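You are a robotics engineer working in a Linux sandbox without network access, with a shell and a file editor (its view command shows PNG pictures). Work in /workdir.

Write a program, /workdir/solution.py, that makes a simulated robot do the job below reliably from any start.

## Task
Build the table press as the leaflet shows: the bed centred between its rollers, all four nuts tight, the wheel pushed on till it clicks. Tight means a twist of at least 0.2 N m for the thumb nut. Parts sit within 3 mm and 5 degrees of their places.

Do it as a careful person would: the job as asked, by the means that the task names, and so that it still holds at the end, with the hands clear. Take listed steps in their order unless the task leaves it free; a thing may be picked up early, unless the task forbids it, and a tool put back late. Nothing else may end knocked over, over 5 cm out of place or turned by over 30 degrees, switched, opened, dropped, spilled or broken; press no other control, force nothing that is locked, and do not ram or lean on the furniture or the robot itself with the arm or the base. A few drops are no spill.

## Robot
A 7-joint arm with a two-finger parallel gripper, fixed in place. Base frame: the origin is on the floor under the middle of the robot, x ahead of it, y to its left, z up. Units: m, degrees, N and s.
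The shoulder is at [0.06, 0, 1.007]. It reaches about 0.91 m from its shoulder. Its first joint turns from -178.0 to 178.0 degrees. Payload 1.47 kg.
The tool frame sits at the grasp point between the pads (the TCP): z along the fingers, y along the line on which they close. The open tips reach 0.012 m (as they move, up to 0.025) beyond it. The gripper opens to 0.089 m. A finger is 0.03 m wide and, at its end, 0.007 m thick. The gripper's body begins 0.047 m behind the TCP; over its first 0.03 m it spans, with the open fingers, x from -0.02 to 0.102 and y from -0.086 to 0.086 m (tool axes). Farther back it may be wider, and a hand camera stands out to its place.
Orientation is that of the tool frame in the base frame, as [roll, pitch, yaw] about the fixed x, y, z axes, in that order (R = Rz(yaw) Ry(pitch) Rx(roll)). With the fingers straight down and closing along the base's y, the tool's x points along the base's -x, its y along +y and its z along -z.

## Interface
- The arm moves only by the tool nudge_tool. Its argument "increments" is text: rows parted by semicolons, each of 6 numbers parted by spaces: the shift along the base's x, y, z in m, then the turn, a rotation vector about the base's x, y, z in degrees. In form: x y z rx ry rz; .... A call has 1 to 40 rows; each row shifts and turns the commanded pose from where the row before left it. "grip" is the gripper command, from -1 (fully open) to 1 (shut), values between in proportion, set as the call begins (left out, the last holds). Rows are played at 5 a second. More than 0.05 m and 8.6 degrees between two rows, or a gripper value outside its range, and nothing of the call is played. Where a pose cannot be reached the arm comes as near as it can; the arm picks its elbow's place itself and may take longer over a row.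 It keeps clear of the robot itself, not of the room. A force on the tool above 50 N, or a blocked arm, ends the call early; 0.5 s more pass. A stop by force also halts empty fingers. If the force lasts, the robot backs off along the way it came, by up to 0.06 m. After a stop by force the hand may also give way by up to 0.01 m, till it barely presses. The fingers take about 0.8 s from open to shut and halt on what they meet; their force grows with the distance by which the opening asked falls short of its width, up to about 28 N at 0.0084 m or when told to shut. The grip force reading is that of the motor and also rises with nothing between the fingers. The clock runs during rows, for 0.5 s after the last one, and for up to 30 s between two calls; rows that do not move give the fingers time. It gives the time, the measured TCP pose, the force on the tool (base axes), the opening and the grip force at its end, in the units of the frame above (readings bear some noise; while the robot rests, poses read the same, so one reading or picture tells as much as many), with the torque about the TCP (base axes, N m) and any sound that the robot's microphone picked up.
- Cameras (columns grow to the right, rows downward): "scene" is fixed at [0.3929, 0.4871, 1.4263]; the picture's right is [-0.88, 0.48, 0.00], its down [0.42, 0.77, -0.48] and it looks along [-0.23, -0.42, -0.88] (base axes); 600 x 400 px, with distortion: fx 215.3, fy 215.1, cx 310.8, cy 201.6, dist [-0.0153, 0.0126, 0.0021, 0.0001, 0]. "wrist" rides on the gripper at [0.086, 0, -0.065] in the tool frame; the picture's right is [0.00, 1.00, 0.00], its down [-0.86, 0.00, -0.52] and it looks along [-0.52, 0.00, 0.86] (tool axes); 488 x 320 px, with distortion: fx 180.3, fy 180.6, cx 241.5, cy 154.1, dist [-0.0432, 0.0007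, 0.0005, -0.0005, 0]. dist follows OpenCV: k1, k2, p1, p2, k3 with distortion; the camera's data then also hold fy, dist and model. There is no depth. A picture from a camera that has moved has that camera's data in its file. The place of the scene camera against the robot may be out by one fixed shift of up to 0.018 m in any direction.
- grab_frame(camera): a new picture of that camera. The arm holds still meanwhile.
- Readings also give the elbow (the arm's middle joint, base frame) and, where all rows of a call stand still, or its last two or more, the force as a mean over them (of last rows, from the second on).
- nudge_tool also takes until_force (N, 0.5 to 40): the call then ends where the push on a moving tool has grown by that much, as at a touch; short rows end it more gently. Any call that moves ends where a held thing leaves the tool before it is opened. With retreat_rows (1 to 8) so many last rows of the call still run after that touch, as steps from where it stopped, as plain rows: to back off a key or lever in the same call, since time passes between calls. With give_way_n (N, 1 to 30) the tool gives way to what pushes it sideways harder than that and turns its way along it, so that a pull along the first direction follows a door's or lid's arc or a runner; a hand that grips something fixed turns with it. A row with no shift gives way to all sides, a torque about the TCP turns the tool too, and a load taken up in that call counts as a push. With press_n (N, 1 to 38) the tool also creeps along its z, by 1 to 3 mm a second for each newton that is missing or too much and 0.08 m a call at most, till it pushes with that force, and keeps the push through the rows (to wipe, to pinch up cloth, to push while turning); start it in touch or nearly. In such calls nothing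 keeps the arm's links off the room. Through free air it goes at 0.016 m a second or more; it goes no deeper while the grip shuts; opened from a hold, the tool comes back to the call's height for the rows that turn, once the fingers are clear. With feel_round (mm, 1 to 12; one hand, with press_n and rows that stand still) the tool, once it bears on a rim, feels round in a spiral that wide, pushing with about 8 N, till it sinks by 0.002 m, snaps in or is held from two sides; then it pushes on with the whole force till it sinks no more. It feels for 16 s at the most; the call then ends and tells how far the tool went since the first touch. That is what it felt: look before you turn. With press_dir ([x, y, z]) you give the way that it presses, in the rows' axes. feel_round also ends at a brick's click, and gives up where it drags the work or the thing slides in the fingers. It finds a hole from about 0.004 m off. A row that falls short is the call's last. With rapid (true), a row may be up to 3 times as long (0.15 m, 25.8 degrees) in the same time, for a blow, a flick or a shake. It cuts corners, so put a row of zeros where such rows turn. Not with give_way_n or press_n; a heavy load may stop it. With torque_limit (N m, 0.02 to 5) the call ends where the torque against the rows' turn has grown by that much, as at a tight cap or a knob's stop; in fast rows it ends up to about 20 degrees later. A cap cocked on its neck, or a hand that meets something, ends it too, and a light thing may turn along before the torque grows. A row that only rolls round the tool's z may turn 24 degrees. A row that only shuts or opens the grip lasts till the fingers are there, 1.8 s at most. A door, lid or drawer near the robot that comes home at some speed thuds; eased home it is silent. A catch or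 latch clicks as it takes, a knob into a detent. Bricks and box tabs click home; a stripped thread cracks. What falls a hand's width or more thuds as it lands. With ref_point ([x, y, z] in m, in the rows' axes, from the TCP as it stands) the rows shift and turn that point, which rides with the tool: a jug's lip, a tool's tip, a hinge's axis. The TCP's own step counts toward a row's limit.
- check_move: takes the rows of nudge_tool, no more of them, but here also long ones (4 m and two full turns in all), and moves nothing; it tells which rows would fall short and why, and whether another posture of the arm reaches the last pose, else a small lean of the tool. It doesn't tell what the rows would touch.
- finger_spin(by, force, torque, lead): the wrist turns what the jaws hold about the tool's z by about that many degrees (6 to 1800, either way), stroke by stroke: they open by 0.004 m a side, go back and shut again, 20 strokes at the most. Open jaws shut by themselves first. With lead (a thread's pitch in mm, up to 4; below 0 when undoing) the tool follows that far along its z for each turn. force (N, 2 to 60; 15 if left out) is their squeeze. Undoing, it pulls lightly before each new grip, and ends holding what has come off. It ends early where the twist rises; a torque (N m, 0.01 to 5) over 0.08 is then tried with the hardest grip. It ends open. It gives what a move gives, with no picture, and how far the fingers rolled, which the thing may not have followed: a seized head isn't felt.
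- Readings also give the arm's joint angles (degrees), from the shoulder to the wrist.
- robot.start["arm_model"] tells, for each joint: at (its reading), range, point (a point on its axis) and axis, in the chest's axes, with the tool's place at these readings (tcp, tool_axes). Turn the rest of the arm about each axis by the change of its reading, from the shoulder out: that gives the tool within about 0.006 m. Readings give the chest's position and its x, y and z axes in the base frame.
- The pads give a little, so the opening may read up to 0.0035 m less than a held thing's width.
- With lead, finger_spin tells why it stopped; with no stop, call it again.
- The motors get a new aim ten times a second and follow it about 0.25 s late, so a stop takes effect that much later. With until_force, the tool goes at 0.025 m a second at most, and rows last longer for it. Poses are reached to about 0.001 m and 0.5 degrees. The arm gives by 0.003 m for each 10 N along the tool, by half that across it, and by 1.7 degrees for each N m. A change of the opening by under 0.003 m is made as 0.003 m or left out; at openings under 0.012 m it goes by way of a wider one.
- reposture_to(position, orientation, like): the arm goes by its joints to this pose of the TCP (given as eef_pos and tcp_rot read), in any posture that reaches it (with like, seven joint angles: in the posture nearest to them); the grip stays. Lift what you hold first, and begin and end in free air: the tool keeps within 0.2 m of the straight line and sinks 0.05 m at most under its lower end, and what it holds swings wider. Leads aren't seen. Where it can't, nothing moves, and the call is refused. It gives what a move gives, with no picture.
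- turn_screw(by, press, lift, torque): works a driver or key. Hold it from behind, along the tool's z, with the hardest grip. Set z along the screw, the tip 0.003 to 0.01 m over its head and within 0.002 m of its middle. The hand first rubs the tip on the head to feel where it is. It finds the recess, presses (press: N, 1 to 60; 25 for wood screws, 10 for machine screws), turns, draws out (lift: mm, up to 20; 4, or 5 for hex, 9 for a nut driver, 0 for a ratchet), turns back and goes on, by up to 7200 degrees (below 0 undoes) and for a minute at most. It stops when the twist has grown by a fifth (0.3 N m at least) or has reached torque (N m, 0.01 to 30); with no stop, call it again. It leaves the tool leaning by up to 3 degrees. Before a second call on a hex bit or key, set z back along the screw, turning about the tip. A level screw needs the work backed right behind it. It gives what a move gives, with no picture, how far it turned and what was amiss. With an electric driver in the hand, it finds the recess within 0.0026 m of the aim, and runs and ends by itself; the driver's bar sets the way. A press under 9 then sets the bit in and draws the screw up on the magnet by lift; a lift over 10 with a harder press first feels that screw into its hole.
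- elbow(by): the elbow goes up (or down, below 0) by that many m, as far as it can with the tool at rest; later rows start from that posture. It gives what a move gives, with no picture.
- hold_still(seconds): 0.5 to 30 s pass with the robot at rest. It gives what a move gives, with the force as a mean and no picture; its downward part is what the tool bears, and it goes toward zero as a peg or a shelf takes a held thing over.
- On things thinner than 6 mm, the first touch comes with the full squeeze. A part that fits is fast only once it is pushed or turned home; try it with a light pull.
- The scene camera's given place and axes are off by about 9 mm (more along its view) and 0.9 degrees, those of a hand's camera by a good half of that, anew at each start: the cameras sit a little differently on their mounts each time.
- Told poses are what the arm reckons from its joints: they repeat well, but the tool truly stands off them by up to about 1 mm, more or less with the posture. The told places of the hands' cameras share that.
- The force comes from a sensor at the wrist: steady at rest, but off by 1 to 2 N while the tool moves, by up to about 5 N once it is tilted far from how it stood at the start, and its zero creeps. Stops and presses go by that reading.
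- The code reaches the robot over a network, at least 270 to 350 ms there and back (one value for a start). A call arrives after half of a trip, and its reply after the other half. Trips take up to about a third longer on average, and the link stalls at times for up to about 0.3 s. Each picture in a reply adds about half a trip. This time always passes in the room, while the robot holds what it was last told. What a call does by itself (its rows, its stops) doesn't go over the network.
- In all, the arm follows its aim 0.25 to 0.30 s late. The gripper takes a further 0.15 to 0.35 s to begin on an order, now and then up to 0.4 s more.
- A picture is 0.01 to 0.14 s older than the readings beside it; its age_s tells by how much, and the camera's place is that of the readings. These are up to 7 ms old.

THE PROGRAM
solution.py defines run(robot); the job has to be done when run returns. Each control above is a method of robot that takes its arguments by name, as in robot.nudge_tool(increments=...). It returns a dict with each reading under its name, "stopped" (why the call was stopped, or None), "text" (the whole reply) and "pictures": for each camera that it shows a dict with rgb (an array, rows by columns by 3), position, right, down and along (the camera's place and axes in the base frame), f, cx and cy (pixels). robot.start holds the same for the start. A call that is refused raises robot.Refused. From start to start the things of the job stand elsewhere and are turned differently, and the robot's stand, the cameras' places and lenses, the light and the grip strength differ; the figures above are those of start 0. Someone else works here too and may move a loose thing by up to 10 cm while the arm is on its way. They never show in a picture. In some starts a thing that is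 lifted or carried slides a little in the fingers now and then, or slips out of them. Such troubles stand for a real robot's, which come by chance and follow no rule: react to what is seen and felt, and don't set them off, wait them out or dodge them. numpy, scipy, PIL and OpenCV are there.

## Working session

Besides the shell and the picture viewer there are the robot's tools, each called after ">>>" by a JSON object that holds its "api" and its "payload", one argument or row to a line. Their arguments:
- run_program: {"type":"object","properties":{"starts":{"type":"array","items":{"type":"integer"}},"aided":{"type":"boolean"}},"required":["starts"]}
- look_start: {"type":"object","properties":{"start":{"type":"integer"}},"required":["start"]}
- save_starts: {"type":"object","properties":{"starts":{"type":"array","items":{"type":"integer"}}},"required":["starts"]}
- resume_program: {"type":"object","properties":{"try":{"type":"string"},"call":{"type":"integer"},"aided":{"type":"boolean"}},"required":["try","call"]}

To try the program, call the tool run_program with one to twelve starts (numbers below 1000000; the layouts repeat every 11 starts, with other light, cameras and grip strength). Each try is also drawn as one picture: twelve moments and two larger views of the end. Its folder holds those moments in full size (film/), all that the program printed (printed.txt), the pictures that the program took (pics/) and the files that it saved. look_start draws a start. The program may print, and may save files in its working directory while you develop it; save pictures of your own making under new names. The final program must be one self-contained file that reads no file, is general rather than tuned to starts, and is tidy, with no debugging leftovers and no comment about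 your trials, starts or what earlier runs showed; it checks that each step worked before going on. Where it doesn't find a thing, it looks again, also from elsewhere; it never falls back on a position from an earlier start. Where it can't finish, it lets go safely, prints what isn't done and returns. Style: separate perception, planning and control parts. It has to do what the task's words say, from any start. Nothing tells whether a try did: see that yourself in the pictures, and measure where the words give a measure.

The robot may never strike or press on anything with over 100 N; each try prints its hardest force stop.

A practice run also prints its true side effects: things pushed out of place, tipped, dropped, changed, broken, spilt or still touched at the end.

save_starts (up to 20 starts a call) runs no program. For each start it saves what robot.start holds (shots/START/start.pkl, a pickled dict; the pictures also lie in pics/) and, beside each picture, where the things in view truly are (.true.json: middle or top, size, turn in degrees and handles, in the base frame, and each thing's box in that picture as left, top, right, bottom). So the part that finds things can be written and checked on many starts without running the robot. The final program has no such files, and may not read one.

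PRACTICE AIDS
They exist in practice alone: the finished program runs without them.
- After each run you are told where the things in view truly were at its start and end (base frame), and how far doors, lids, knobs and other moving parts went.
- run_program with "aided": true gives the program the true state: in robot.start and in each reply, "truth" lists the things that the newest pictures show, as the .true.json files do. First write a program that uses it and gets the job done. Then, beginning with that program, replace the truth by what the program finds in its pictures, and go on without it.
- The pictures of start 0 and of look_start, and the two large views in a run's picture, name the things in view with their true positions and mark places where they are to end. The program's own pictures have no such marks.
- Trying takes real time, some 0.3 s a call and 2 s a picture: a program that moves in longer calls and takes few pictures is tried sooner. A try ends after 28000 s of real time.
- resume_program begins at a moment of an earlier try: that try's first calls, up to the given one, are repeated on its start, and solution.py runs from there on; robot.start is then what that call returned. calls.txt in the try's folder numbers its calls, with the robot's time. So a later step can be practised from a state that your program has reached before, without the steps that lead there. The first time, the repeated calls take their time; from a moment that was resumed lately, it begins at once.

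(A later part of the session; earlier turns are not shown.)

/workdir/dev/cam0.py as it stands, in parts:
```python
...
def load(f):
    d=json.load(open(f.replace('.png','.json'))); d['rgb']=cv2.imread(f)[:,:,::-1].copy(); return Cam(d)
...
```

```bash
cd /workdir/dev; cat src/f_*.py
```

```text
# =============================================================================
# 3. Planning
# =============================================================================

BENCH = box(4000, 4000, (-200, 0)).at(shift(0, 0, BENCH_HEIGHT))
CRUISING_HEIGHT = BENCH_HEIGHT + 0.165      # things are carried above all that may stand on the bench
BACK_OFF = 0.05                             # from where the hand goes straight in to a grasp
NEAR_MISS = 1.2 * MM                        # the least room that the fingers may leave
UNREACHABLE = 1000.0


def obstacles(room, *without):
    return BENCH + room.solids(*without).boxed()


def room_left(solids, poses, others, enough=0.03):
    """The room that some solids leave to others at each of many poses."""
    poses = np.reshape(poses, (-1, 4, 4))
    return solids.at_each(poses).gaps(others, enough).reshape(len(poses), -1).min(1)


class Kinematics:
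    """The arm with its elbow up, in the upright plane through the shoulder and the wrist."""

    def __init__(self, model, chest, tool):
        self.home, self.limits, self.tool = np.array(model['at']), np.array(model['range']), tool
        self.points, self.axes = carry(chest, model['point']), unit(model['axis']) @ chest[:3, :3].T
        self.shoulder = self.points[0]

    def chain(self, angles):
        """For rows of joint angles: the tool's poses, and the joints' places and axes."""
        turned = np.radians(np.reshape(angles, (-1, 7)) - self.home)[..., None, None]
        motion, points, axes = np.tile(np.eye(4), (len(turned), 1, 1)), [], []
        for k, (point, axis) in enumerate(zip(self.points, self.axes)):
            points.append(motion[:, :3, :3] @ point + motion[:, :3, 3])
            axes.append(motion[:, :3, :3] @ axis)
            spin = np.zeros((4, 4))
            spin[:3, :3] = np.cross(np.eye(3), axis)
            spin[:3, 3] = np.cross(point, axis)
            motion = motion @ (np.eye(4) + np.sin(turned[:, k]) * spin + (1 - np.cos(turned[:, k])) * (spin @ spin))
        return motion @ self.tool, np.stack(points, 1), np.stack(axes, 1)

    def solve(self, tools):
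        """Joint angles for tool poses, and how awkward each posture is."""
        tools = np.reshape(tools, (-1, 4, 4))
        wrist = tools[:, :3, 3] - 0.25 * tools[:, :3, 2] - self.shoulder
        facing = np.degrees(np.arctan2(wrist[:, 1], wrist[:, 0]))
        roll = np.degrees(np.arctan2(tools[:, 1, 0] + tools[:, 0, 1], tools[:, 0, 0] - tools[:, 1, 1]))
        angles = np.tile([0.0, 15, 0, 85, 0, 70, 0], (len(tools), 1))
        angles[:, 0], angles[:, 6] = facing, wrap(facing - roll)
        free = [0, 1, 3, 4, 5, 6]
        for _ in range(16):
            reached, points, axes = self.chain(angles)
            swing = np.cross(reached[:, :3, :3], tools[:, :3, :3], axis=1).sum(2) / 2
            miss = np.c_[tools[:, :3, 3] - reached[:, :3, 3], 0.3 * swing]
            effect = np.concatenate([np.cross(axes, reached[:, None, :3, 3] - points), 0.3 * axes], 2)[:, free]
            step = np.degrees(np.linalg.solve(effect @ np.swapaxes(effect, 1, 2) + 1e-4 * np.eye(6), effect @ miss[..., None]))[..., 0]
            angles[:, free] += step / np.maximum(np.abs(step).max(1, keepdims=True) / 25, 1)
        angles[:, 6] = wrap(angles[:, 6])
        elbow, twisted, bent, rolled = angles[:, 3], np.abs(angles[:, 4]), angles[:, 5], np.abs(angles[:, 6])
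        excess = np.array([(70 - elbow) / 35, (twisted - 40) / 40, (40 - bent) / 25, (bent - 125) / 25, (rolled - 100) / 45])
        lean = np.degrees(np.arccos(np.clip(-tools[:, 2, 2], -1, 1)))
        awkward = (np.maximum(excess, 0) ** 2).sum(0) + (lean / 45) ** 2
        possible = ((np.linalg.norm(miss, axis=1) < 0.2 * MM) & (elbow > 36) & (bent > 12) & (rolled < 170)
                    & (angles > self.limits[:, 0] + 4).all(1) & (angles < self.limits[:, 1] - 4).all(1))
        return angles, np.where(possible, awkward, UNREACHABLE)

    def forearm_room(self, angles, others):
        """The room that the forearm and the wrist's bend leave, for rows of joint angles."""
        _, points, axes = self.chain(angles)
        along, across = axes[:, 4], axes[:, 5]
        wrists = np.tile(np.eye(4), (len(points), 1, 1))
        wrists[:, :3] = np.stack([np.cross(across, along), across, along, points[:, 4]], -1)
        return room_left(box(100, 100, (-380, 0)) + box(110, 150, 110), wrists, others)

    def outward(self, point):
        return unit((point - self.shoulder) * [1, 1, 0])


# ---- paths ----

def lowest(solids, tool):
    return -solids.at(tool).extent(-Z)


def joint_path(arm, start, goal, step=0.04, degrees=7.5):
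    """Joint angles from one posture to another, easing in and out."""
    tools = arm.chain(np.linspace(start, goal, 6))[0]
    size = sum(max(distance(a, b) / step, angle(a, b) / degrees) for a, b in zip(tools, tools[1:]))
    shares = (1 - np.cos(np.linspace(0, np.pi, int(1.7 * size) + 3))) / 2
    return start + shares[:, None] * (goal - start)


def plan_route(arm, start, goal, body, others):
    """Legs, each as rows of joint angles, along which the hand and its load clear everything; or None."""
    def raised(tool, extra, inward):
        rise = max(CRUISING_HEIGHT - lowest(body, tool), 0) + extra
        return shift(rise * Z - inward * arm.outward(tool[:3, 3])) @ tool

    def clear(a, b, margin):
        rows = joint_path(arm, a, b, 0.02, 5)
        return min(room_left(body, arm.chain(rows)[0], others).min(), arm.forearm_room(rows, others).min()) >= margin

    detours = [(0, 0), (0, 0.04), (0.04, 0.09), (0.08, 0.16), (0.14, 0.24)]
    ends = []
    for tool in (start, goal):
        (here, *above), awkward = arm.solve([tool] + [raised(tool, *detour) for detour in detours])
        margin = min(0.015, 0.7 * room_left(body, tool, others)[0] - 1 * MM, 0.7 * arm.forearm_room(here, others)[0] - 1 * MM)
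        ends.append((here, margin, [(k, a) for k, a in enumerate(above) if awkward[k + 1] < UNREACHABLE]))
    (first, first_margin, ups), (last, last_margin, downs) = ends
    if distance(start, goal) < 0.2 and clear(first, last, min(first_margin, last_margin)):
        return [joint_path(arm, first, last)]
    ups = [(k, up) for k, up in ups if clear(first, up, first_margin)]
    downs = [(k, down) for k, down in downs if clear(down, last, last_margin)]
    for (_, up), (_, down) in sorted(itertools.product(ups, downs), key=lambda pair: pair[0][0] + pair[1][0]):
        if clear(up, down, 0.022):
            stops = [first, up, down, last]
            return [joint_path(arm, a, b) for a, b in zip(stops, stops[1:]) if np.abs(a - b).max() > 0.05]
    return None


# ---- viewpoints ----

def tool_facing(outward, lean, sway=0, roll=0):
    """The tool pointing down, leaning outward and sideways, with its camera rolled from the outer side."""
    side = np.cross(Z, outward)
    return turn(side, -lean) @ turn(outward, sway) @ turn(Z, roll) @ pose(np.c_[outward, -side, -Z])


def survey_poses(arm, mount, round_number):
    """Tool poses from which the camera sweeps the bench; later rounds look from elsewhere."""
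    rings = [[(0.45, 27, range(10, 90, 25)), (0.62, 36, range(92, 0, -22))],
             [(0.52, 36, range(-25, 120, 24)), (0.66, 30, range(103, -20, -22))],
             [(0.45, 27, range(-110, 140, 30)), (0.62, 36, range(125, -120, -30))]][round_number]
    poses = []
    for radius, lean, bearings in rings:
        for bearing in bearings:
            outward = turn(Z, bearing)[:3, 0]
            tool = tool_facing(outward, lean)
            eye = arm.shoulder * [1, 1, 0] + radius * outward + (BENCH_HEIGHT + 0.37) * Z
            poses.append(shift(eye - carry(tool, mount.place[:3, 3])) @ tool)
    return poses


def viewpoints(arm, mount, point, span, body, others, count, avoid=()):
    """Tool poses from which the camera sees a point from well-spread sides."""
    outward, tools = arm.outward(point), []
    for lean, sway, roll, farther in itertools.product((-20, 0, 20, 40, 55), (-25, 0, 25), range(-120, 121, 30), (0, 0.03, 0.06, 0.11)):
        tool = tool_facing(outward, lean, sway, roll)
        tools.append((shift(point - carry(tool @ mount.place, [0, -0.1 * span, span + farther])) @ tool, farther))
    tools, farther = (np.array(column) for column in zip(*tools))
    angles, awkward = arm.solve(tools)
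    eyes = (tools @ mount.place)[:, :3, 3]
    sights = unit(eyes - point)
    cost = awkward + 14 * farther + 3 * np.maximum(0.6 - sights[:, 2], 0)
    good = np.flatnonzero(awkward < UNREACHABLE)
    good = good[room_left(body, tools[good], others) > 0.022]
    good = good[arm.forearm_room(angles[good], others) > 0.022]
    hidden = others.cross(point + 0.02 * sights[good], eyes[good])[:, ~others.grown(3 * MM).cross(point[None], point + 1e-7)[0]]
    cost[good] += 3 * hidden.any(1)
    chosen, taken = [], [unit(eye - point) for eye in avoid]
    while len(chosen) < min(count, len(good)):
        apart = np.degrees(np.arccos(np.clip(sights[good] @ np.reshape(taken, (-1, 3)).T, -1, 1))).min(1, initial=50)
        preference = 0 if taken else 0.3 * np.abs(np.abs(angles[good, 6]) - 60) / 60
        chosen.append(good[(cost[good] + preference + 4 * (1 - apart / 50) ** 2).argmin()])
        taken.append(sights[chosen[-1]])
    return [tools[k] for k in sorted(chosen, key=lambda k: angles[k, 6])]


# ---- grasps ----

ASIDE = np.r_[-48:-15:6, -12:13:3, 18:49:6] * MM        # places of the pads' middle beside that of a patch
BITES = np.r_[4:13:1.5, 15:34:4] * MM                   # and depths of their tips


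@dataclass(eq=False)
class GraspFamily:
    """Grasps that differ only in where the pads lie: the tool's poses in the part's frame, and their merits."""
    hold: Hold
    tools: np.ndarray
    shallow: np.ndarray         # a cost for a short bite
    lever: np.ndarray           # from the middle of the contact to the middle of the part
    span: np.ndarray            # of the contact


def opened(width, gap=4 * MM):
    return round(min(width + 2 * gap, WIDEST), 4)


def going_in(tools):
    """Poses along the hand's straight way in to each of some grasps."""
    return np.array([tools @ shift(0, 0, -back) for back in (0, 0.012, 0.03, BACK_OFF)])


@functools.lru_cache(None)
def grasp_families(part):
    families, own = [], part.shape.solids.boxed()
    for hold, side, slant in itertools.product(part.holds, SIDES, np.arange(0, 360, 7.5 if part in (WHEEL, BLOCK) else 15)):
        ahead = turn(hold.axis, slant)[:3, :3] @ (X if hold.axis[2] else -Z)
        axes = np.c_[np.cross(side * hold.axis, ahead), side * hold.axis, ahead]
        spots = np.vstack([centre + list(itertools.product(*(spread(h, 1.5 * MM) for h in half * (hold.axis < 1))))
                           for centre, half in zip(hold.patch.centre, hold.patch.half)]) @ axes
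        across, level, deep = spots.T
        rows = []
        for x, bite in itertools.product(across.mean() + ASIDE, BITES):
            under = np.abs(across - x) < 14 * MM
            tip = deep[under].min(initial=1) + bite
            touched = spots[under & (deep < tip - 1 * MM)]
            if len(touched) >= 6:
                tool = pose(axes, axes @ [x, level.mean(), tip - tip_reach(hold.width)])
                aside = (touched[:, 0].mean() - x) / (12 * MM)
                rows.append((tool, hold.cost + (5 * MM / bite) ** 2 + 0.3 * aside ** 2,
                             part.shape.centroid - axes @ touched.mean(0), np.linalg.norm(touched.std(0))))
        tools, shallow, lever, span = (np.array(column) for column in zip(*rows))
        fits = room_left(hand(opened(hold.width)), going_in(tools), own, 0.003).reshape(4, -1).min(0) > NEAR_MISS
        fits &= room_left(hand(opened(hold.width, 1 * MM)), tools, own, 0.003) > 0.5 * MM
        if fits.any():
            families.append(GraspFamily(hold, tools[fits], shallow[fits], lever[fits], span[fits]))
    return families


def equal_poses(part, where, round_about=None):
    """All the poses, in steps of 15 degrees for what is round, that place a part as one pose does."""
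    axis = part.round_about if round_about is None else round_about
    if axis is None:
        return np.array([where @ t for t in part.alike])
    flips = [t for t in part.alike if angle_of(t[:3, :3] @ axis, axis) > 90] + [pose()]
    return np.array([where @ t @ turn(axis, a) for t in flips for a in range(0, 360, 15)])


@dataclass(eq=False)
class Station:
    """Where a part is taken or put: its equal poses, and the straight way along which it leaves or comes."""
    poses: np.ndarray
    way: np.ndarray
    others: Solids
    exact: bool = False         # no grasp in which the part may swivel
    spun: bool = False          # only grasps along the part's axis

    def __post_init__(self):
        self.known, self.served = {}, None

    def reachable(self, arm, families):
        """For each family of grasps, the poses that the arm can serve, as (awkwardness, index), best first."""
        if self.served is not None:
            return self.served
        middles = np.array([family.tools[np.argmin(family.shallow / family.span)] for family in families])
        tools = self.poses[None] @ middles[:, None]
        allowed = np.array([family.hold.exact or not self.exact for family in families])
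        downward = np.nonzero((tools[..., 2, 2] < (-0.99 if self.spun else -0.3)) & allowed[:, None])
        awkward = np.full(tools.shape[:2], UNREACHABLE)
        if len(downward[0]):
            awkward[downward] = arm.solve(tools[downward])[1]
        self.served = [sorted((cost, k) for k, cost in enumerate(row) if cost < UNREACHABLE) for row in awkward]
        return self.served

    def costs(self, part, family, k):
        """What each grasp of a family costs at one of the poses, for lack of room and for the twist of the weight."""
        if (family, k) not in self.known:
            where = self.poses[k]
            tools = where @ family.tools
            spare = room_left(hand(opened(family.hold.width)), tools, self.others, 0.005)
            if self.spun:
                spare[np.linalg.norm(family.tools[:, :2, 3], axis=1) > 1 * MM] = 0
            free = np.flatnonzero(spare > NEAR_MISS)
            if len(free):
                poses = [*going_in(tools[free])[1:], *(shift(self.way * share) @ tools[free] for share in (0.3, 0.6, 1))]
                along = room_left(hand(opened(family.hold.width)), np.array(poses), self.others, 0.005).reshape(len(poses), -1)
                spare[free] = np.minimum(spare[free], along.min(0))
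            lever = np.abs(np.cross(family.lever, where[2, :3]) @ family.tools[0, :3, 1])
            twisting = (0.15 + part.weight) * (lever + 4 * MM) / family.span
            self.known[family, k] = np.where(spare > NEAR_MISS, twisting + 0.4 * (1 - spare / 0.005) ** 2, UNREACHABLE)
        return self.known[family, k]

    def serves(self, arm, tool):
        """Whether the arm can go in to a grasp and along the way."""
        angles, awkward = arm.solve([tool, tool @ shift(0, 0, -BACK_OFF), shift(self.way) @ tool])
        return awkward.max() < UNREACHABLE and np.ptp(angles[:, 6]) < 90 and arm.forearm_room(angles, self.others).min() > 0.008


@dataclass(eq=False)
class Transfer:
    """How a part is taken from one pose to another."""
    cost: float
    hold: Hold
    grasp: np.ndarray
    source: np.ndarray
    target: np.ndarray


def plan_transfer(arm, part, source, target, shunned=(), limit=30.0):
    """The best one grasp that serves two stations, but for tool poses that are shunned; or None."""
    families = grasp_families(part)
    options = [(take + put, family, i, j)
               for family, takes, puts in zip(families, source.reachable(arm, families), target.reachable(arm, families))
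               for (take, i), (put, j) in itertools.product(takes, puts)]
    best = None
    for awkward, family, i, j in sorted(options, key=lambda option: option[0]):
        if awkward > (best.cost - 0.3 if best else limit):
            break
        costs = awkward + family.shallow + source.costs(part, family, i)
        if costs.min() < (best.cost if best else limit):
            costs = costs + target.costs(part, family, j)
            for k in np.argsort(costs)[:4]:
                take, put = source.poses[i] @ family.tools[k], target.poses[j] @ family.tools[k]
                if (costs[k] < (best.cost if best else limit) and source.serves(arm, take) and target.serves(arm, put)
                        and not any(angle(take, tool) < 10 and distance(take, tool) < 0.01 for tool in shunned)):
                    best = Transfer(costs[k], family.hold, family.tools[k], source.poses[i], target.poses[j])
    return best


def taking(part, where, others):
    return Station(equal_poses(part, where), 0.03 * Z, others)


def seating(seat, press, others):
    poses = equal_poses(seat.part, press.target(seat), Z if seat.part is WHEEL else None)
    return Station(poses, press.way(seat) * (seat.entry + 0.007), others, True, seat.part is NUT)


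def staging_spots(arm, room, thing):
    """A few bare places on the bench within easy reach, the best first."""
    cells = room.cells.reshape(-1, 2)
    taken = room.solids(thing).grown(4 * MM).contain(np.c_[cells, np.full(len(cells), BENCH_HEIGHT + 4 * MM)])
    free = room.bare & ~taken.reshape(room.bare.shape)
    margin = cv2.distanceTransform(free.astype(np.uint8), cv2.DIST_L2, 5).ravel() * CELL
    reach = np.linalg.norm(cells - arm.shoulder[:2], axis=1)
    merit = np.minimum(margin, thing.part.shape.radius + 0.045) - 0.25 * np.maximum(np.abs(reach - 0.5) - 0.08, 0)
    merit[margin < 0.7 * thing.part.shape.radius + 6 * MM] = -1
    spots = []
    while len(spots) < 3 and merit.max() > -1:
        spots.append(cells[merit.argmax()])
        merit[np.linalg.norm(cells - spots[-1], axis=1) < 0.12] = -1
    return spots


def plan_staging(arm, room, thing, target, shunned=()):
    """The first of two or three transfers by which a part reaches its target over a bare place, and their cost."""
    part, others = thing.part, obstacles(room, thing)
    source, best = taking(part, thing.pose, others), (None, UNREACHABLE)

    def stations(spot, ups):
        poses = [shift(*spot, BENCH_HEIGHT) @ lying for lying in lying_poses(part, ups)[::4]]
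        spare = room_left(part.shape.solids, np.array(poses), room.solids(thing))
        return [taking(part, where, others) for where, gap in zip(poses, spare) if gap > 5 * MM]

    def cheapest(start, middles, onward, avoid=()):
        firsts = [(plan_transfer(arm, part, start, middle, avoid), middle) for middle in middles]
        found = (None, UNREACHABLE)
        for first, middle in sorted((pair for pair in firsts if pair[0]), key=lambda pair: pair[0].cost):
            if first.cost + 3 < found[1]:
                found = min(found, (first, first.cost + onward(middle)), key=lambda pair: pair[1])
        return found

    def home(station):
        transfer = plan_transfer(arm, part, station, target)
        return transfer.cost if transfer else UNREACHABLE

    for spot in staging_spots(arm, room, thing):
        upright = stations(spot, [Z])
        found = cheapest(source, upright, home, shunned)
        if found[1] > 10 and angle_of(thing.pose[:3, 2], Z) > 45:
            sideways = stations(spot, [up for up in part.ups if up[2] == 0])
            found = min(found, cheapest(source, sideways, lambda station: 2 + cheapest(station, upright, home)[1], shunned),
                        key=lambda pair: pair[1])
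        best = min(best, found, key=lambda pair: pair[1])
        if best[1] < 12:
            break
    return best


def plan_fetch(arm, room, thing, target, shunned=()):
    """The next transfer that brings a thing nearer to its target, and whether it ends there; or None."""
    direct = plan_transfer(arm, thing.part, taking(thing.part, thing.pose, obstacles(room, thing)), target, shunned)
    if direct is None or direct.cost > 6:
        staged, cost = plan_staging(arm, room, thing, target, shunned)
        if staged and (direct is None or cost < direct.cost):
            return staged, False
    return direct, True


def search_pattern(directions):
    """Shifts, the smallest first, among which a part that has missed a gap finds it."""
    if len(directions) == 1:
        return [directions[0] * side * step * 0.6 * MM for step in range(1, 6) for side in SIDES]
    rings = ((0.8, 6), (1.6, 12), (2.5, 16))
    return [radius * MM * (np.cos(a) * directions[0] + np.sin(a) * directions[1])
            for radius, count in rings for a in np.arange(count) * 2 * np.pi / count]
```

```bash
cd /workdir/dev; cat src/g_*.py src/h_*.py
```

```text
# =============================================================================
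# 4. Control
# =============================================================================

GIVE = 0.15 * MM        # per newton across the tool
GIVE_TURNING = 1.7      # degrees per newton metre


class Setback(Exception):
    """A move or a check failed; the step may be tried again."""


def tool_pose(reply):
    return pose(Rotation.from_euler('xyz', reply['tcp_rot'], degrees=True).as_matrix(), reply['eef_pos'])


def rows_through(poses):
    steps = (np.r_[b[:3, 3] - a[:3, 3], np.degrees(rotation_vector(b[:3, :3] @ a[:3, :3].T))] for a, b in zip(poses, poses[1:]))
    return '; '.join(' '.join(f'{value:.6f}' for value in step) for step in steps)


def straight(start, goal, step, degrees=3):
    count = int(max(distance(start, goal) / step, angle(start, goal) / degrees)) + 1
    return [blend(start, goal, (k + 1) / count) for k in range(count)]


@dataclass(eq=False)
class Load:
    """A thing in the fingers."""
    thing: Thing
    pose: np.ndarray        # in the tool's frame
    width: float

    def __post_init__(self):
        self.expected = self.pose

    def update(self, view):
        """Sees how the thing sits now. Small changes count as errors of the view and don't add up."""
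        part = self.thing.part
        self.pose = measure_held(part, self.expected, view).pose
        self.thing.pose = view.tool @ self.pose
        off, turned = mismatch(part, self.pose, self.expected)
        if off > 1.3 * MM or turned > 2:
            self.expected = self.pose

    def tool_for(self, where):
        return where @ inverse(self.pose)


class Arm:
    """The robot's controls, with its latest readings."""

    def __init__(self, robot):
        self.robot, self.load = robot, None
        start = robot.start
        self.read(start)
        self.model = Kinematics(start['arm_model'], pose(np.transpose(start['chest axes']), start['chest position']), self.tool)
        self.mount = Mount(inverse(self.tool) @ camera_pose(start['pictures']['wrist']))

    def read(self, reply):
        self.tool, self.angles = tool_pose(reply), np.array(reply['joint angles'])
        self.force, self.moment = np.array(reply['wrist_force']), np.array(reply['moment'])
        self.opening = round(float(np.clip(reply['gripper_width'], 0, WIDEST)), 4)
        self.stopped, self.text = reply['stopped'], reply['text']
        if self.load:
            self.load.thing.pose = self.tool @ self.load.pose

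    @property
    def carried(self):
        return self.load.thing.part.shape.solids.at(self.load.pose) if self.load else Solids()

    @property
    def body(self):
        """The hand and its load, in the tool's frame."""
        return hand(self.opening) + self.carried.boxed()

    def picture(self):
        picture = self.robot.grab_frame(camera='wrist')['pictures']['wrist']
        return View(picture, self.mount, self.tool[:3, 3], self.opening, self.carried)

    def play(self, poses, **options):
        """Leads the tool through poses and lets it come to rest. Tells whether it got through without a stop."""
        poses = [self.tool, *poses, poses[-1]]
        for k in range(0, len(poses) - 1, 40):
            self.read(self.robot.nudge_tool(increments=rows_through(poses[k:k + 41]), **options))
            if self.load and self.opening < self.load.width - 3 * MM:
                raise Setback(f'the {self.load.thing.part.name} slipped out of the fingers')
            if self.stopped:
                return False
        return True

    def go(self, goal, step=0.012, force=12):
        """Goes straight to a pose, unless it meets something."""
        return self.play(straight(self.tool, goal, step), until_force=force)

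    def rest(self):
        """Stands still, so that the force reads true."""
        self.play([self.tool] * 3)

    def repose(self, tool):
        """Goes to a pose by the joints, ending with the elbow up."""
        self.read(self.robot.reposture_to(position=tool[:3, 3].tolist(), like=self.model.solve(tool)[0][0].tolist(),
                                          orientation=Rotation.from_matrix(tool[:3, :3]).as_euler('xyz', degrees=True).tolist()))

    def travel(self, goal, others):
        """Goes to a pose round the obstacles, feeling its way where it comes down among them."""
        legs = plan_route(self.model, self.tool, goal, self.body, others)
        if legs is None:
            raise Setback('no clear way for the hand')
        for leg in legs:
            tools = self.model.chain(leg)[0]
            heights = [lowest(self.body, tool) for tool in tools]
            low = min(heights) < CRUISING_HEIGHT - 0.03 and heights[-1] < heights[0] + 0.03
            if not self.play(tools[1:], **({'until_force': 12} if low else {})):
                self.go(shift(0.03 * Z) @ self.tool, force=25)
                raise Setback('the hand met something on its way')
            if abs(self.angles[2]) > 40 and heights[-1] > CRUISING_HEIGHT - 0.005:
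                self.repose(shift(0.04 * Z) @ self.tool)
        if distance(self.tool, goal) > 3 * MM or angle(self.tool, goal) > 1.5:
            self.go(goal)
        if distance(self.tool, goal) > 6 * MM or angle(self.tool, goal) > 3:
            raise Setback('the arm fell short')

    def set_opening(self, opening):
        self.load = None
        self.read(self.robot.nudge_tool(increments='0 0 0 0 0 0', grip=1 - 2 * opening / WIDEST))

    def grip(self, thing, hold):
        """Shuts the fingers on a thing, and checks by their opening that they have it."""
        self.set_opening(0)
        self.rest()
        slack = 3 * MM if hold.exact else 12 * MM
        if not hold.width - 3 * MM - slack < self.opening < hold.width + slack:
            raise Setback(f'the fingers missed the {thing.part.name}')
        self.load = Load(thing, inverse(self.tool) @ thing.pose, self.opening)

    def give_way(self, way, free_force, free_moment):
        """Yields to what pushes the tool across a way, or twists it."""
        self.rest()
        force, moment = self.force - free_force, self.moment - free_moment
        force = force - way * (force @ way)
        self.play([twist(np.r_[GIVE * force, np.radians(GIVE_TURNING) * moment], self.tool[:3, 3]) @ self.tool])

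    def feel_for_gap(self, way, shifts):
        """From a touch on a rim, taps round about. Tells whether the load sank in somewhere."""
        touch = self.tool
        for offset in shifts:
            above = shift(1.5 * MM * way + offset) @ touch
            self.play([shift((above[:3, 3] - self.tool[:3, 3]) @ way * way) @ self.tool, above])
            self.go(shift(-4.5 * MM * way) @ above, 0.8 * MM, 3)
            if (touch[:3, 3] - self.tool[:3, 3]) @ way > 2 * MM:
                return True
        return False

    def spin(self, degrees, **options):
        self.read(self.robot.finger_spin(by=degrees, **options))


# =============================================================================
# 5. The job
# =============================================================================

TRIES = 7


class Job:
    """Builds the press, seat by seat."""

    def __init__(self, robot):
        self.arm = Arm(robot)
        self.room = self.press = None
        self.shunned = []       # tool poses at which a grasp came to nothing

    # ---- looking ----

    def travel(self, goal):
        held = self.arm.load and self.arm.load.thing
        self.arm.travel(goal, obstacles(self.room, held) if self.room else BENCH)

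    def pictures_from(self, tools):
        """Views from as many of some tool poses as the arm gets to."""
        views = []
        for tool in tools:
            try:
                self.travel(tool)
                views.append(self.arm.picture())
            except Setback:
                if self.arm.load:
                    raise
        if not views:
            raise Setback('no viewpoint within reach')
        return views

    def look_at(self, point, span, count, avoid=()):
        arm = self.arm
        tools = viewpoints(arm.model, arm.mount, point, span, arm.body, obstacles(self.room), count, avoid)
        if len(tools) > 1 and angle(arm.tool, tools[-1]) < angle(arm.tool, tools[0]):
            tools.reverse()
        return self.pictures_from(tools)

    def survey(self):
        """Finds all the things, looking from elsewhere while any is lacking, and calibrates the camera on the base."""
        arm, views = self.arm, []
        for sweep in range(3):
            tools = survey_poses(arm.model, arm.mount, sweep)
            if not views:
                arm.repose(tools[0])
            views += self.pictures_from(tools)
            arm.mount.balance(views)
            self.room = Room(views)
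            if take_stock(self.room, views):
                break
        if not self.room.all(BASE):
            raise Setback('the base is not to be seen')
        base, = self.room.all(BASE)
        self.press = Press(base)
        calibrate(base, self.look_at(base.middle - 0.03 * Z, 0.2, 6), self.room.solids(base, BOARD))

    def search_for(self, thing):
        """Looks for a thing that has been moved or has fallen, round its last place and then all over the bench."""
        arm, room, spot = self.arm, self.room, np.r_[thing.middle[:2], BENCH_HEIGHT]
        room.things.remove(thing)
        views = []
        for sweep in range(-1, 3):
            if sweep < 0:
                views, radius = self.look_at(spot, 0.28, 4), 0.16
            else:
                views, radius = views + self.pictures_from(survey_poses(arm.model, arm.mount, sweep)), 0.4 * (sweep + 1)
            found = find(look_alikes(thing.part), 1, views, spot, radius, room, any_way_up=True)
            if found:
                thing.part, thing.pose, thing.score = found[0].part, found[0].pose, found[0].score
                break
        room.things.append(thing)

    def inspect(self, thing):
        """Measures a loose thing from close by, after finding it anew if need be."""
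        for _ in range(3):
            views = self.look_at(thing.middle, 0.09 + 1.2 * thing.part.shape.radius, 3)
            if recognise(thing, views, self.room):
                return tell_apart(self.room)
            self.search_for(thing)
        raise Setback(f'the {thing.part.name} is not to be found')

    def choose(self, part):
        """A loose part of a kind, freshly measured: the one that lies nearest to the press."""
        for _ in range(6):
            loose = [thing for thing in self.room.all(part) if thing not in self.press.things]
            if not loose:
                raise Setback(f'no {part.name} is to be seen')
            thing = min(loose, key=lambda thing: np.linalg.norm(thing.middle - self.press.base.middle))
            self.inspect(thing)
            if thing.part is part:
                return thing
        raise Setback(f'no {part.name} is to be seen')

    # ---- taking and putting ----

    def take(self, thing, transfer):
        """Grasps a thing, lifts it and sees how it sits in the fingers."""
        arm, grasp = self.arm, transfer.source @ transfer.grasp
        thing.pose = transfer.source
        self.travel(grasp @ shift(0, 0, -BACK_OFF))
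        arm.set_opening(opened(transfer.hold.width))
        where = still_there(thing, arm.picture(), self.room)
        if where is None:
            raise Setback(f'the {thing.part.name} has been moved')
        grasp, thing.pose = shift(where[:3, 3] - thing.pose[:3, 3]) @ grasp, where
        arm.go(grasp @ shift(0, 0, -0.03), force=6)
        if not arm.go(grasp, 2 * MM, 5) and distance(arm.tool, grasp) > 2 * MM:
            self.shunned.append(grasp)
            raise Setback(f'the fingers met something beside the {thing.part.name}')
        arm.grip(thing, transfer.hold)
        arm.go(shift(0.03 * Z) @ arm.tool, 4 * MM, 25)
        if transfer.hold.exact:
            arm.load.update(arm.picture())

    def let_go(self, gap=4 * MM):
        arm = self.arm
        arm.set_opening(opened(arm.load.width + 1 * MM if arm.load else arm.opening, gap))
        arm.go(arm.tool @ shift(0, 0, -BACK_OFF), 5 * MM)

    def set_down(self, where):
        """Puts the load on the bench."""
        arm = self.arm
        goal = arm.load.tool_for(where)
        self.travel(shift(0.03 * Z) @ goal)
        arm.go(shift(0.012 * Z) @ goal, force=5)
        arm.go(shift(-0.01 * Z) @ goal, 1 * MM, 3)
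        self.let_go()

    def aim(self, seat, planned):
        """From a new picture, the tool's pose at which the load will sit on its seat."""
        view, press = self.arm.picture(), self.press
        self.arm.load.update(view)
        if not press.follow([view], self.room):
            raise Setback('the press has been moved')
        for carrier in seat.carriers:
            press.refine(carrier, [view], self.room, 0.4)
        return self.arm.load.tool_for(press.target(seat) @ planned)

    def bring(self, seat, planned):
        """Brings the load in line with its seat, just short of it. Gives the tool's pose at the seat."""
        way, goal = self.press.way(seat), self.arm.load.tool_for(self.press.target(seat) @ planned)
        self.travel(shift((seat.entry + 0.025) * way) @ goal)
        for height in (0.008, 0.004):
            goal = self.aim(seat, planned)
            self.arm.go(shift((seat.entry + height) * way) @ goal, 2 * MM, 4)
        return goal

    def slide_in(self, seat, goal, down_to=0.0):
        """Slides the load on to its seat, feeling for the gap at a rim and yielding where it binds."""
        arm, way = self.arm, self.press.way(seat)

        def height():
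            return (arm.tool[:3, 3] - goal[:3, 3]) @ way

        arm.rest()
        free, force = (arm.force, arm.moment), 3
        for _ in range(12):
            stages = [(min(seat.rims) * MM - 5 * MM, 1 * MM), (down_to + 5 * MM, 2 * MM), (down_to - 2 * MM, 1 * MM)]
            for end, step in stages:
                if down_to - 3 * MM < end < height() and not arm.go(shift(end * way) @ goal, step, force):
                    break
            if height() < down_to + 2 * MM:
                return
            rim = min(seat.rims, key=lambda rim: abs(rim * MM - height()))
            if height() > rim * MM - 3 * MM:
                directions = [self.press.base.pose[:3, :3] @ direction for direction in seat.rims[rim]]
                if not arm.feel_for_gap(way, search_pattern(directions)):
                    break
            else:
                arm.give_way(way, *free)
                force = min(force + 4, 15)
            goal = shift(-height() * way) @ arm.tool
        raise Setback(f'the {seat.part.name} does not go on to its seat')

    # ---- the steps ----

    def fetch(self, seat):
        """Takes a part in a grasp that suits its seat, setting it down and taking it anew if need be."""
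        for _ in range(4):
            thing = self.choose(seat.part)
            target = seating(seat, self.press, obstacles(self.room, thing))
            transfer, final = plan_fetch(self.arm.model, self.room, thing, target, self.shunned)
            if transfer is None:
                raise Setback(f'no grasp suits the {seat.part.name}')
            self.take(thing, transfer)
            if final:
                return transfer
            self.set_down(transfer.target)
            self.arm.set_opening(WIDEST)
        raise Setback(f'the {seat.part.name} does not come within reach')

    def tighten(self):
        self.arm.load = None
        for _ in range(6):
            self.arm.spin(1800, force=15, torque=0.3, lead=1.25)
            if self.arm.stopped:
                break

    def check(self, seat):
        """Sees that the part sits where it belongs."""
        press = self.press
        views = self.look_at(press.fitted[seat].middle, 0.12 + seat.part.shape.radius, 2)
        press.follow(views, self.room)
        seen = press.refine(seat, views, self.room, 2)
        off, turned = press.misfit(seat)
        if seen < SEEN or off > 2.6 * MM or turned > 4.5:
            print(f'the {seat.part.name} is not on its seat', seen, off, turned)

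    def fit_part(self, seat):
        transfer = self.fetch(seat)
        thing = self.arm.load.thing
        goal = self.bring(seat, inverse(self.press.target(seat)) @ transfer.target)
        self.slide_in(seat, goal, seat.entry - 1 * MM if seat.part is NUT else 0)
        if seat.part is NUT:
            self.tighten()
            thing.pose = self.press.target(seat)
        self.press.fitted[seat] = thing
        self.let_go()
        self.arm.set_opening(WIDEST)
        self.check(seat)

    def build(self):
        if self.press is None:
            self.survey()
        for seat in SEATS:
            if seat not in self.press.fitted:
                self.fit_part(seat)


def run(robot):
    Job(robot).build()
```

```bash
cd /workdir/dev; cat hooks.py env.py lg.sh ed.py build.sh
```

```text
# ---- DEV HOOKS ----
import pickle, time, traceback, json, os
np.set_printoptions(precision=2, suppress=True, linewidth=200)
CFG = json.load(open('/workdir/dev/cfg.json'))
LOGF = open('log.txt', 'w'); NCALL = [0]; VIEWS = []; T0 = time.time(); JOB = [None]; CPU0 = time.process_time()
ALLP = [LEAFLET, BASE, BOARD, BED, FRAME, WHEEL, FELTED_ROLLER, BARE_ROLLER, BAR, NUT, BLOCK]
def L(*a): print('[%d]' % NCALL[0], *a, file=LOGF, flush=True)
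def dpose(a, b):
    return np.r_[(b[:3, 3] - a[:3, 3]) @ a[:3, :3] * 1e3, np.degrees(rotation_vector(a[:3, :3].T @ b[:3, :3]))].round(2)
class Spy:
    def __init__(s, r): s.r, s.start, s.Refused = r, r.start, r.Refused
    def __getattr__(s, n):
        def f(**k):
            out = getattr(s.r, n)(**k); NCALL[0] += 1
            if n != 'grab_frame':
                rows = k.get('increments', '').count(';') + 1
                extra = [l for l in out['text'].split('\n') if not l.startswith(('time', 'eef_pos', 'tcp_rot', 'wrist_force', 'moment', 'gripper_', 'joint', 'elbow', 'chest'))]
                L('  .', n[:5], rows, {a: (round(b, 3) if isinstance(b, float) else b) for a, b in k.items() if a not in ('increments', 'position', 'orientation', 'like')}, 't%.0f' % out['time'],
                  (np.array(out['eef_pos']) * 1e3).round(1), 'F', np.array(out['wrist_force']), 'M', np.array(out['moment']), 'w%.1f' % (out['gripper_width'] * 1e3), 'j3 %.0f j7 %.0f' % (out['joint angles'][2], out['joint angles'][6]), ' | '.join(extra))
            return out
        return f
def wrap_(owner, name, after=None, before=None):
    g = globals(); f = getattr(owner, name) if owner else g[name]
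    def w(*a, **k):
        pre = before(*a, **k) if before else None
        r = f(*a, **k)
        if after: after(r, pre, *a, **k)
        return r
    setattr(owner, name, w) if owner else g.__setitem__(name, w)
def things_(room): return [(ALLP.index(t.part), t.pose.copy(), t.score) for t in room.things]
def onpic(v, pre, arm):
    v.index = len(VIEWS); j = JOB[0]
    VIEWS.append(dict(call=NCALL[0], pos=arm.tool[:3, 3].copy(), opening=arm.opening, load=arm.load and (ALLP.index(arm.load.thing.part), arm.load.pose.copy()),
                      mount=(arm.mount.told, arm.mount.place.copy(), arm.mount.neutral), things=j.room and things_(j.room)))
wrap_(Arm, 'picture', onpic)
def ix(views): return 'v' + ','.join(str(v.index) for v in views)
EVENTS = []
def ev(kind, views, items): EVENTS.append((kind, [v.index for v in views], [(ALLP.index(p), T.copy()) for p, T in items]))
wrap_(None, 'recognise', lambda r, pre, t, vs, room: (L('recognise', t.part.name, r, ix(vs), 'score %.2f' % (t.score - 1), 'at', t.middle * 1e3, 'up', t.pose[2, :3], 'moved', (t.middle - pre) * 1e3), ev('rec', vs, [(t.part, t.pose)])), lambda t, *a: t.middle)
wrap_(None, 'still_there', lambda r, pre, t, v, room: (L('still_there', ix([v]), None if r is None else dpose(t.pose, r)), ev('still', [v], [(t.part, t.pose if r is None else r)])))
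wrap_(None, 'measure_held', lambda r, pre, p, e, v: (L('held', ix([v]), 'sup %.2f n %d' % (r.support, r.count), 'SLID' if r.play[0] > 1 else '', 'd', (carry(r.pose, p.shape.middle) - carry(e, p.shape.middle)) * 1e3, np.degrees(rotation_vector(r.pose[:3, :3] @ e[:3, :3].T))), ev('held', [v], [(p, v.tool @ r.pose)])))
wrap_(Press, 'follow', lambda r, pre, p, vs, room: (L('follow', ix(vs), r, dpose(pre, p.base.pose), 'z %.1f' % (p.base.pose[2, 3] * 1e3)), ev('follow', vs, [(t.part, t.pose) for t in p.things])), lambda p, *a: p.base.pose.copy())
def rel_(p, seat): return (carry(inverse(p.base.pose), p.fitted[seat].middle) - carry(seat.place, seat.part.shape.middle)) * 1e3
wrap_(Press, 'refine', lambda r, pre, p, seat, vs, room, play: (L('refine', seat.part.name, ix(vs), 'sup %.2f' % r, 'off', pre, '->', rel_(p, seat), 'ang %.1f' % p.misfit(seat)[1]), ev('refine', vs, [(seat.part, p.fitted[seat].pose)])), lambda p, seat, *a: rel_(p, seat))
wrap_(None, 'calibrate', lambda r, pre, b, vs, s: L('calibrate', ix(vs), dpose(vs[0].mount.told, vs[0].mount.place), b.pose[:3, 3] * 1e3, heading(b.pose[:3, 0])))
wrap_(None, 'take_stock', lambda r, pre, room, vs: L('stock', r, ' | '.join('%s %.2f %s' % (t.part.name.split()[-1], t.score, (t.middle[:2] * 1e3).round().astype(int)) for t in room.things)))
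def onplan(r, pre, arm, room, thing, *a):
    t, final = r
    L('plan', thing.part.name, 'final' if final else 'STAGED', t and 'cost %.1f w%.0f tip %s lean %.0f/%.0f' % (t.cost, t.hold.width * 1e3, (carry(t.grasp, [0, 0, tip_reach(t.hold.width)]) * 1e3).round(), *[angle_of((T @ t.grasp)[:3, 2], -Z) for T in (t.source, t.target)]), '%.1fs' % (time.time() - pre))
wrap_(None, 'plan_fetch', onplan, lambda *a: time.time())
wrap_(Arm, 'feel_for_gap', lambda r, pre, arm, way, sh: L('FELT', r, 'after', (NCALL[0] - pre[1]) // 2, 'taps; shift in tool', dpose(pre[0], arm.tool)[:3]), lambda arm, *a: (arm.tool, NCALL[0]))
wrap_(Arm, 'give_way', before=lambda *a: L('BINDS'))
wrap_(Job, 'slide_in', lambda r, pre, j, seat, goal, *a: L('slid in', seat.part.name, 'end off goal (base axes)', (j.arm.tool[:3, 3] - goal[:3, 3]) @ j.press.base.pose[:3, :3] * 1e3, 'ang %.1f' % angle(goal, j.arm.tool)))
wrap_(Job, 'search_for', lambda r, pre, j, t: L('SEARCHED', t.part.name, t.middle * 1e3, '%.2f' % t.score))
_si = Setback.__init__
def _init(self, *a): L('SETBACK', *a); _si(self, *a)
Setback.__init__ = _init
class Halt(BaseException): pass
def snap(j, seat):
    k = SEATS.index(seat); L('=== seat', k, seat.part.name, 'real %.0fs cpu %.0fs' % (time.time() - T0, time.process_time() - CPU0))
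    if j.arm.load is None and not os.path.exists('state%d.pkl' % k):
        m, K = j.arm.mount, j.arm.model
        pickle.dump(dict(call=NCALL[0], mount=vars(m), model=vars(K), room=(j.room.cells, j.room.bare, j.room.edge), things=things_(j.room),
                         fitted={SEATS.index(s): j.room.things.index(t) for s, t in j.press.fitted.items()}), open('state%d.pkl' % k, 'wb'))
    if k >= CFG.get('stop', 99): raise Halt()
wrap_(Job, 'fit_part', before=snap)
def restore(robot, f):
    s = pickle.load(open(f, 'rb')); NCALL[0] = s['call']
    a = Arm.__new__(Arm); a.robot, a.load = robot, None
    a.model = Kinematics.__new__(Kinematics); vars(a.model).update(s['model']); a.mount = Mount(np.eye(4)); vars(a.mount).update(s['mount'])
    a.read(robot.start if 'eef_pos' in robot.start else robot.hold_still(seconds=0.5))
    keep = Arm.__init__; Arm.__init__ = lambda self, r: vars(self).update(vars(a)); j = Job(robot); Arm.__init__ = keep
    j.room = Room.__new__(Room); j.room.cells, j.room.bare, j.room.edge = s['room']; j.room.things = [Thing(ALLP[k], T, c) for k, T, c in s['things']]
    j.press = Press(j.room.all(BASE)[0]); j.press.fitted = {SEATS[k]: j.room.things[i] for k, i in s['fitted'].items()}
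    return j
def run(robot):
    robot = Spy(robot)
    j = JOB[0] = restore(robot, CFG['resume']) if CFG.get('resume') else Job(robot)
    try:
        if CFG.get('exec'): exec(open(CFG['exec']).read(), dict(globals(), j=j, arm=j.arm, robot=robot))
        else: j.build()
    except Halt: pass
    except Exception as e:
        L(traceback.format_exc()); print('EXC', repr(e)[:200])
    L('end real %.0fs cpu %.0fs' % (time.time() - T0, time.process_time() - CPU0))
    pickle.dump((VIEWS, EVENTS), open('views.pkl', 'wb'))
import glob,os
os.environ.setdefault('OMP_NUM_THREADS','1'); os.environ.setdefault('OPENBLAS_NUM_THREADS','1')
for f in sorted(glob.glob('/workdir/dev/src/*.py'))+['/workdir/dev/dbg.py']: exec(compile(open(f).read(),f,'exec'))
cv2.setNumThreads(1)
NAMES={'press base':BASE,'side frame':FRAME,'bare roller':BARE_ROLLER,'felted roller':FELTED_ROLLER,'press bed':BED,'bearing block':BLOCK,'bridge bar':BAR,'thumb nut':NUT,'star wheel':WHEEL,'roller board':BOARD,'frame board':BOARD,'press leaflet':LEAFLET}
def oldview(p,m,w=WIDEST): return View(p,m,(camera_pose(p)@inverse(m.told))[:3,3],w)
def survey_set(s):
    m=Mount(told_mount(startof(s))); V=[oldview(loadpic(f),m) for f in wristfiles(f'009_start{s}')]
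    return m,V,[t for t in json.load(open(f'/workdir/runs/009_start{s}/truth.json')) if t['name'] in NAMES]
PARTS={p.name:p for p in NAMES.values()}
def room_of(s):
    m,V,th=survey_set(s); m.place,m.neutral,bench,L=pickle.load(open(f'/workdir/dev/room{s}.pkl','rb'))
    K=Room(V[1:10]); K.things=[Thing(PARTS[n],T) for n,T in L]; return m,V,th,K
ALLP = [LEAFLET, BASE, BOARD, BED, FRAME, WHEEL, FELTED_ROLLER, BARE_ROLLER, BAR, NUT, BLOCK]
class Run:
    def __init__(s,name):
        s.dir=glob.glob(f'/workdir/runs/{name}*')[0]; s.meta,s.events=pickle.load(open(s.dir+'/views.pkl','rb'))
        s.files=sorted(glob.glob(s.dir+'/pics/*wrist.png'))[-len(s.meta):]
    def view(s,i,mount=None):
        d=s.meta[i]
        if mount is None: mount=Mount(d['mount'][0]); mount.place=d['mount'][1].copy(); mount.neutral=d['mount'][2]
        v=View(loadpic(s.files[i]),mount,d['pos'],d['opening'],ALLP[d['load'][0]].shape.solids.at(d['load'][1]) if d['load'] else Solids()); v.index=i; return v
    def room(s,i):
        K=Room.__new__(Room); K.things=[Thing(ALLP[k],T,c) for k,T,c in s.meta[i]['things']]
        st=sorted(glob.glob(s.dir+'/state*.pkl'))
        if st: K.cells,K.bare,K.edge=pickle.load(open(st[0],'rb'))['room']
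        return K
    def show(s,idx,kinds=None,size=380,cols=4):
        ims=[]
        for i in idx:
            es=[e for e in s.events if i in e[1] and (not kinds or e[0] in kinds)]
            order={'held':0,'refine':1,'rec':0,'still':0,'follow':2}; es.sort(key=lambda e:order[e[0]])
            items=[(ALLP[k].shape,T) for e in es for k,T in e[2]] or [(BASE.shape,shift(9,9,9))]
            ims.append(overlay(s.view(i),items,size,label=f'v{i} '+(es[0][0] if es else '')))
        sheet(ims,cols=min(cols,len(ims)))
def arm_of(s):
    st=startof(s); return Kinematics(st['arm_model'],pose(np.transpose(st['chest axes']),st['chest position']),pose(Rotation.from_euler('xyz',st['tcp_rot'],degrees=True).as_matrix(),st['eef_pos']))
def true_room(s):
    m,V,th,K=room_of(s); K.things=[x for x in K.things if x.part not in (BLOCK,NUT)]
    for t in th:
        if t['name']=='bearing block': K.things.append(Thing(BLOCK,shift(t['centre'])@turn(Z,t['yaw'])@turn(X,t['tilt'])@shift(0,0,-0.011)))
        if t['name']=='thumb nut': K.things.append(Thing(NUT,shift(t['centre'])@shift(0,0,-0.007)))
    return m,K
def built(K,n):
    P=Press(K.all(BASE)[0])
    for seat in SEATS[:n]:
        x=min((t for t in K.all(seat.part) if t not in P.things),key=lambda t:np.linalg.norm(t.middle-P.base.middle)); x.pose=P.target(seat); P.fitted[seat]=x
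    return P
def tinfo(arm,t):
    if t is None: return 'NONE'
    q,a=arm.solve([t.source@t.grasp,t.target@t.grasp])
    return 'c%.1f w%.0f %s lean %.0f/%.0f j4 %.0f/%.0f j5 %.0f/%.0f j6 %.0f/%.0f j7 %.0f/%.0f'%(t.cost,t.hold.width*1e3,(carry(t.grasp,[0,0,tip_reach(t.hold.width)])*1e3).round().astype(int),*[angle_of((T@t.grasp)[:3,2],-Z) for T in (t.source,t.target)],*q[:,3:].T.ravel())
#!/bin/bash
# lg.sh RUN [from] [to] [mode]: b=brief, m=medium, c=calls, a=all
f=$(ls -d /workdir/runs/$1*|head -1)/log.txt
awk -F'[][]' -v a=${2:-0} -v b=${3:-99999} '/^\[/{ok=($2>=a&&$2<=b)} ok' $f | sed 's/the force on the tool changed by as much as was asked.*/TOUCH/; s/mean force:/mf/; s/until_force/uf/' | case ${4:-b} in
 b) grep -E '===|SETBACK|FELT|BINDS|SEARCHED|SLID|STAGED|False|finge|click|sound|Error|end real|NOTE' ;;
 m) grep -v -e '  \. nudge' -e '  \. repos' -e '^  ' ;;
 c) grep '  \. ' ;;
 a) cat ;;
esac | cut -c1-${5:-170}
def sub(f,a,b,n=1):
    f='/workdir/dev/'+(f if '.' in f else __import__('glob').glob('/workdir/dev/src/'+f+'*.py')[0][len('/workdir/dev/'):])
    s=open(f).read(); assert s.count(a)>=1,(f,a[:80]); assert n==0 or s.count(a)==1,('many',f,a[:80]); open(f,'w').write(s.replace(a,b))
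#!/bin/bash
# build.sh [extra files]: concatenates the sources (and dev extras) into solution.py
cd /workdir/dev; cat src/*.py "$@" > /workdir/solution.py; python3 -m py_compile /workdir/solution.py && wc -l /workdir/solution.py
```

```bash
cd /workdir/dev; cat t9.py; echo ------; cat t11.py; echo ------; cat t12.py; echo -----; cat x1.py; echo ----; grep -n "heard\|finge" /workdir/runs/018*/log.txt /workdir/runs/017*/log.txt | cut -c1-420; python3 - <<'E'
import json
for t in json.load(open('/workdir/runs/009_start3/truth.json')):
    if 'leaflet' in t['name'] or 'base' in t['name']: print(t)
E
```

```text
exec(open('/workdir/dev/env.py').read())
for s in map(int,sys.argv[1:]):
    m,V,th=survey_set(s); V=V[1:10]; m.balance(V); t0=time.time(); K=Room(V); print(take_stock(K,V),time.time()-t0,[(t.part.name,round(t.score,2)) for t in K.things])
------
exec(open('/workdir/dev/env.py').read())
for s in (3,7):
    m,K=true_room(s); arm=arm_of(s); P=built(K,13); w=K.all(WHEEL)[0]; seat=SEATS[-1]; B=P.base.pose.copy(); lf=K.all(LEAFLET)[0]
    def go():
        O=obstacles(K,w); return plan_transfer(arm,WHEEL,taking(WHEEL,w.pose,O),seating(seat,P,O))
    for pull in (0,0.025,0.04,0.047,0.065,0.085):
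        row=[]
        for yaw in (-27,-15,0,15,27):
            P.move_to(B@shift(-pull,0,0)@turn(Z,yaw,[0.055,0,0])); t=go()
            row.append('%3.0fmm '%(distance(B,P.base.pose)*1e3)+(' '.join(tinfo(arm,t).split()[:1]+[x for x in tinfo(arm,t).split() if '/' in x][:1])).ljust(12))
        print(s,pull,' | '.join(row))
------
exec(open('/workdir/dev/env.py').read())
s=2; m,K=true_room(s); arm=arm_of(s); P=built(K,5); lf=K.all(LEAFLET)[0]
th=[t for t in survey_set(2)[2] if 'leaflet' in t['name']][0]; print(th, lf.middle); print(arm.limits)
lf.pose=on_bench(lf.pose); lf.pose=shift((np.array(th['centre'])-lf.middle)*[1,1,0])@lf.pose
b=max(K.all(BLOCK),key=lambda b:np.linalg.norm(b.middle[:2])); O=obstacles(K,b)
for hd in (25,33,40,48,56):
  for lean in (45,52.5,60,67.5):
    out=turn(Z,hd)[:3,0]; R=tool_facing(out,lean); T=shift(b.middle+0.002*Z-R[:3,2]*0.022)@R
    q,a=arm.solve(T); err=distance(arm.chain(q)[0][0],T)
    print(hd,lean,q[0].round(),'%.1f'%a[0],'err %.1f'%(err*1e3),'hand %.0f'%(room_left(hand(0.034),T,O)[0]*1e3),'arm %.0f'%(arm.forearm_room(q,O)[0]*1e3), (hand(0.034).at(T).gaps(O)*1e3).round()[8:])
-----
seat=SEATS[-1]
transfer=j.fetch(seat); thing=arm.load.thing
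goal=j.bring(seat, inverse(j.press.target(seat)) @ transfer.target); way=j.press.way(seat)
def h(): return (arm.tool[:3,3]-goal[:3,3])@way*1e3
L('NOTE before', h())
for f in (3,6,10,15,22,30,38):
    ok=arm.go(shift(-0.012*way)@goal,1*MM,f); L('NOTE push',f,ok,'h %.1f'%h(),'F along %.1f'%(arm.force@way))
    if 'click' in arm.text: break
j.press.fitted[seat]=thing
j.let_go(); arm.set_opening(WIDEST); j.check(seat)
----
/workdir/runs/018_start0/log.txt:29:[462]   . nudge 34 {'until_force': 3} t1439 [520.4 389.9 820.9] F [ 0.8 -0.8  0.1] M [0.   0.05 0.26] w28.0 j3 21 j7 15 heard: snap | stopped in row 26: the force on the tool changed by as much as was asked; the commanded pose now lies on the row's line, as far along as the tool got
/workdir/runs/017_start0/log.txt:183:[428]   . finge 1 {'by': 1800, 'force': 15, 'torque': 0.3, 'lead': 1.25} t1225 [486.6 442.7 893.4] F [ 0.1  0.4 -0.4] M [-0.03 -0.01  0.03] w38.4 j3 -17 j7 166 mean force: [-0.11, 0.54, -0.36] | fingers rolled: 1120.0 | strokes: 7
/workdir/runs/017_start0/log.txt:184:[429]   . finge 1 {'by': 1800, 'force': 15, 'torque': 0.3, 'lead': 1.25} t1289 [486.  442.5 889.3] F [ 0.1  0.  -0.4] M [0.04 0.01 0.04] w38.4 j3 -12 j7 159 mean force: [0.21, 0.22, -0.5] | fingers rolled: 890.0 | strokes: 6
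/workdir/runs/017_start0/log.txt:185:[430]   . finge 1 {'by': 1800, 'force': 15, 'torque': 0.3, 'lead': 1.25} t1334 [486.4 442.8 887.6] F [ 0.2  0.2 -0.3] M [0.   0.02 0.03] w38.4 j3 15 j7 12 mean force: [0.19, 0.31, -0.19] | fingers rolled: 362.0 | strokes: 5 | stopped: the twist at the wrist rose to the torque asked for
{'name': 'press base', 'centre': [0.495, 0.33, 0.805], 'size': [0.17, 0.15, 0.129], 'yaw': 47.0, 'tilt': 0, 'foot_top_z': [0.74, 0.869]}
{'name': 'press leaflet', 'centre': [0.612, 0.573, 0.873], 'size': [0.42, 0.193, 0.265], 'yaw': -44.0, 'tilt': 0, 'foot_top_z': [0.74, 1.005]}
```

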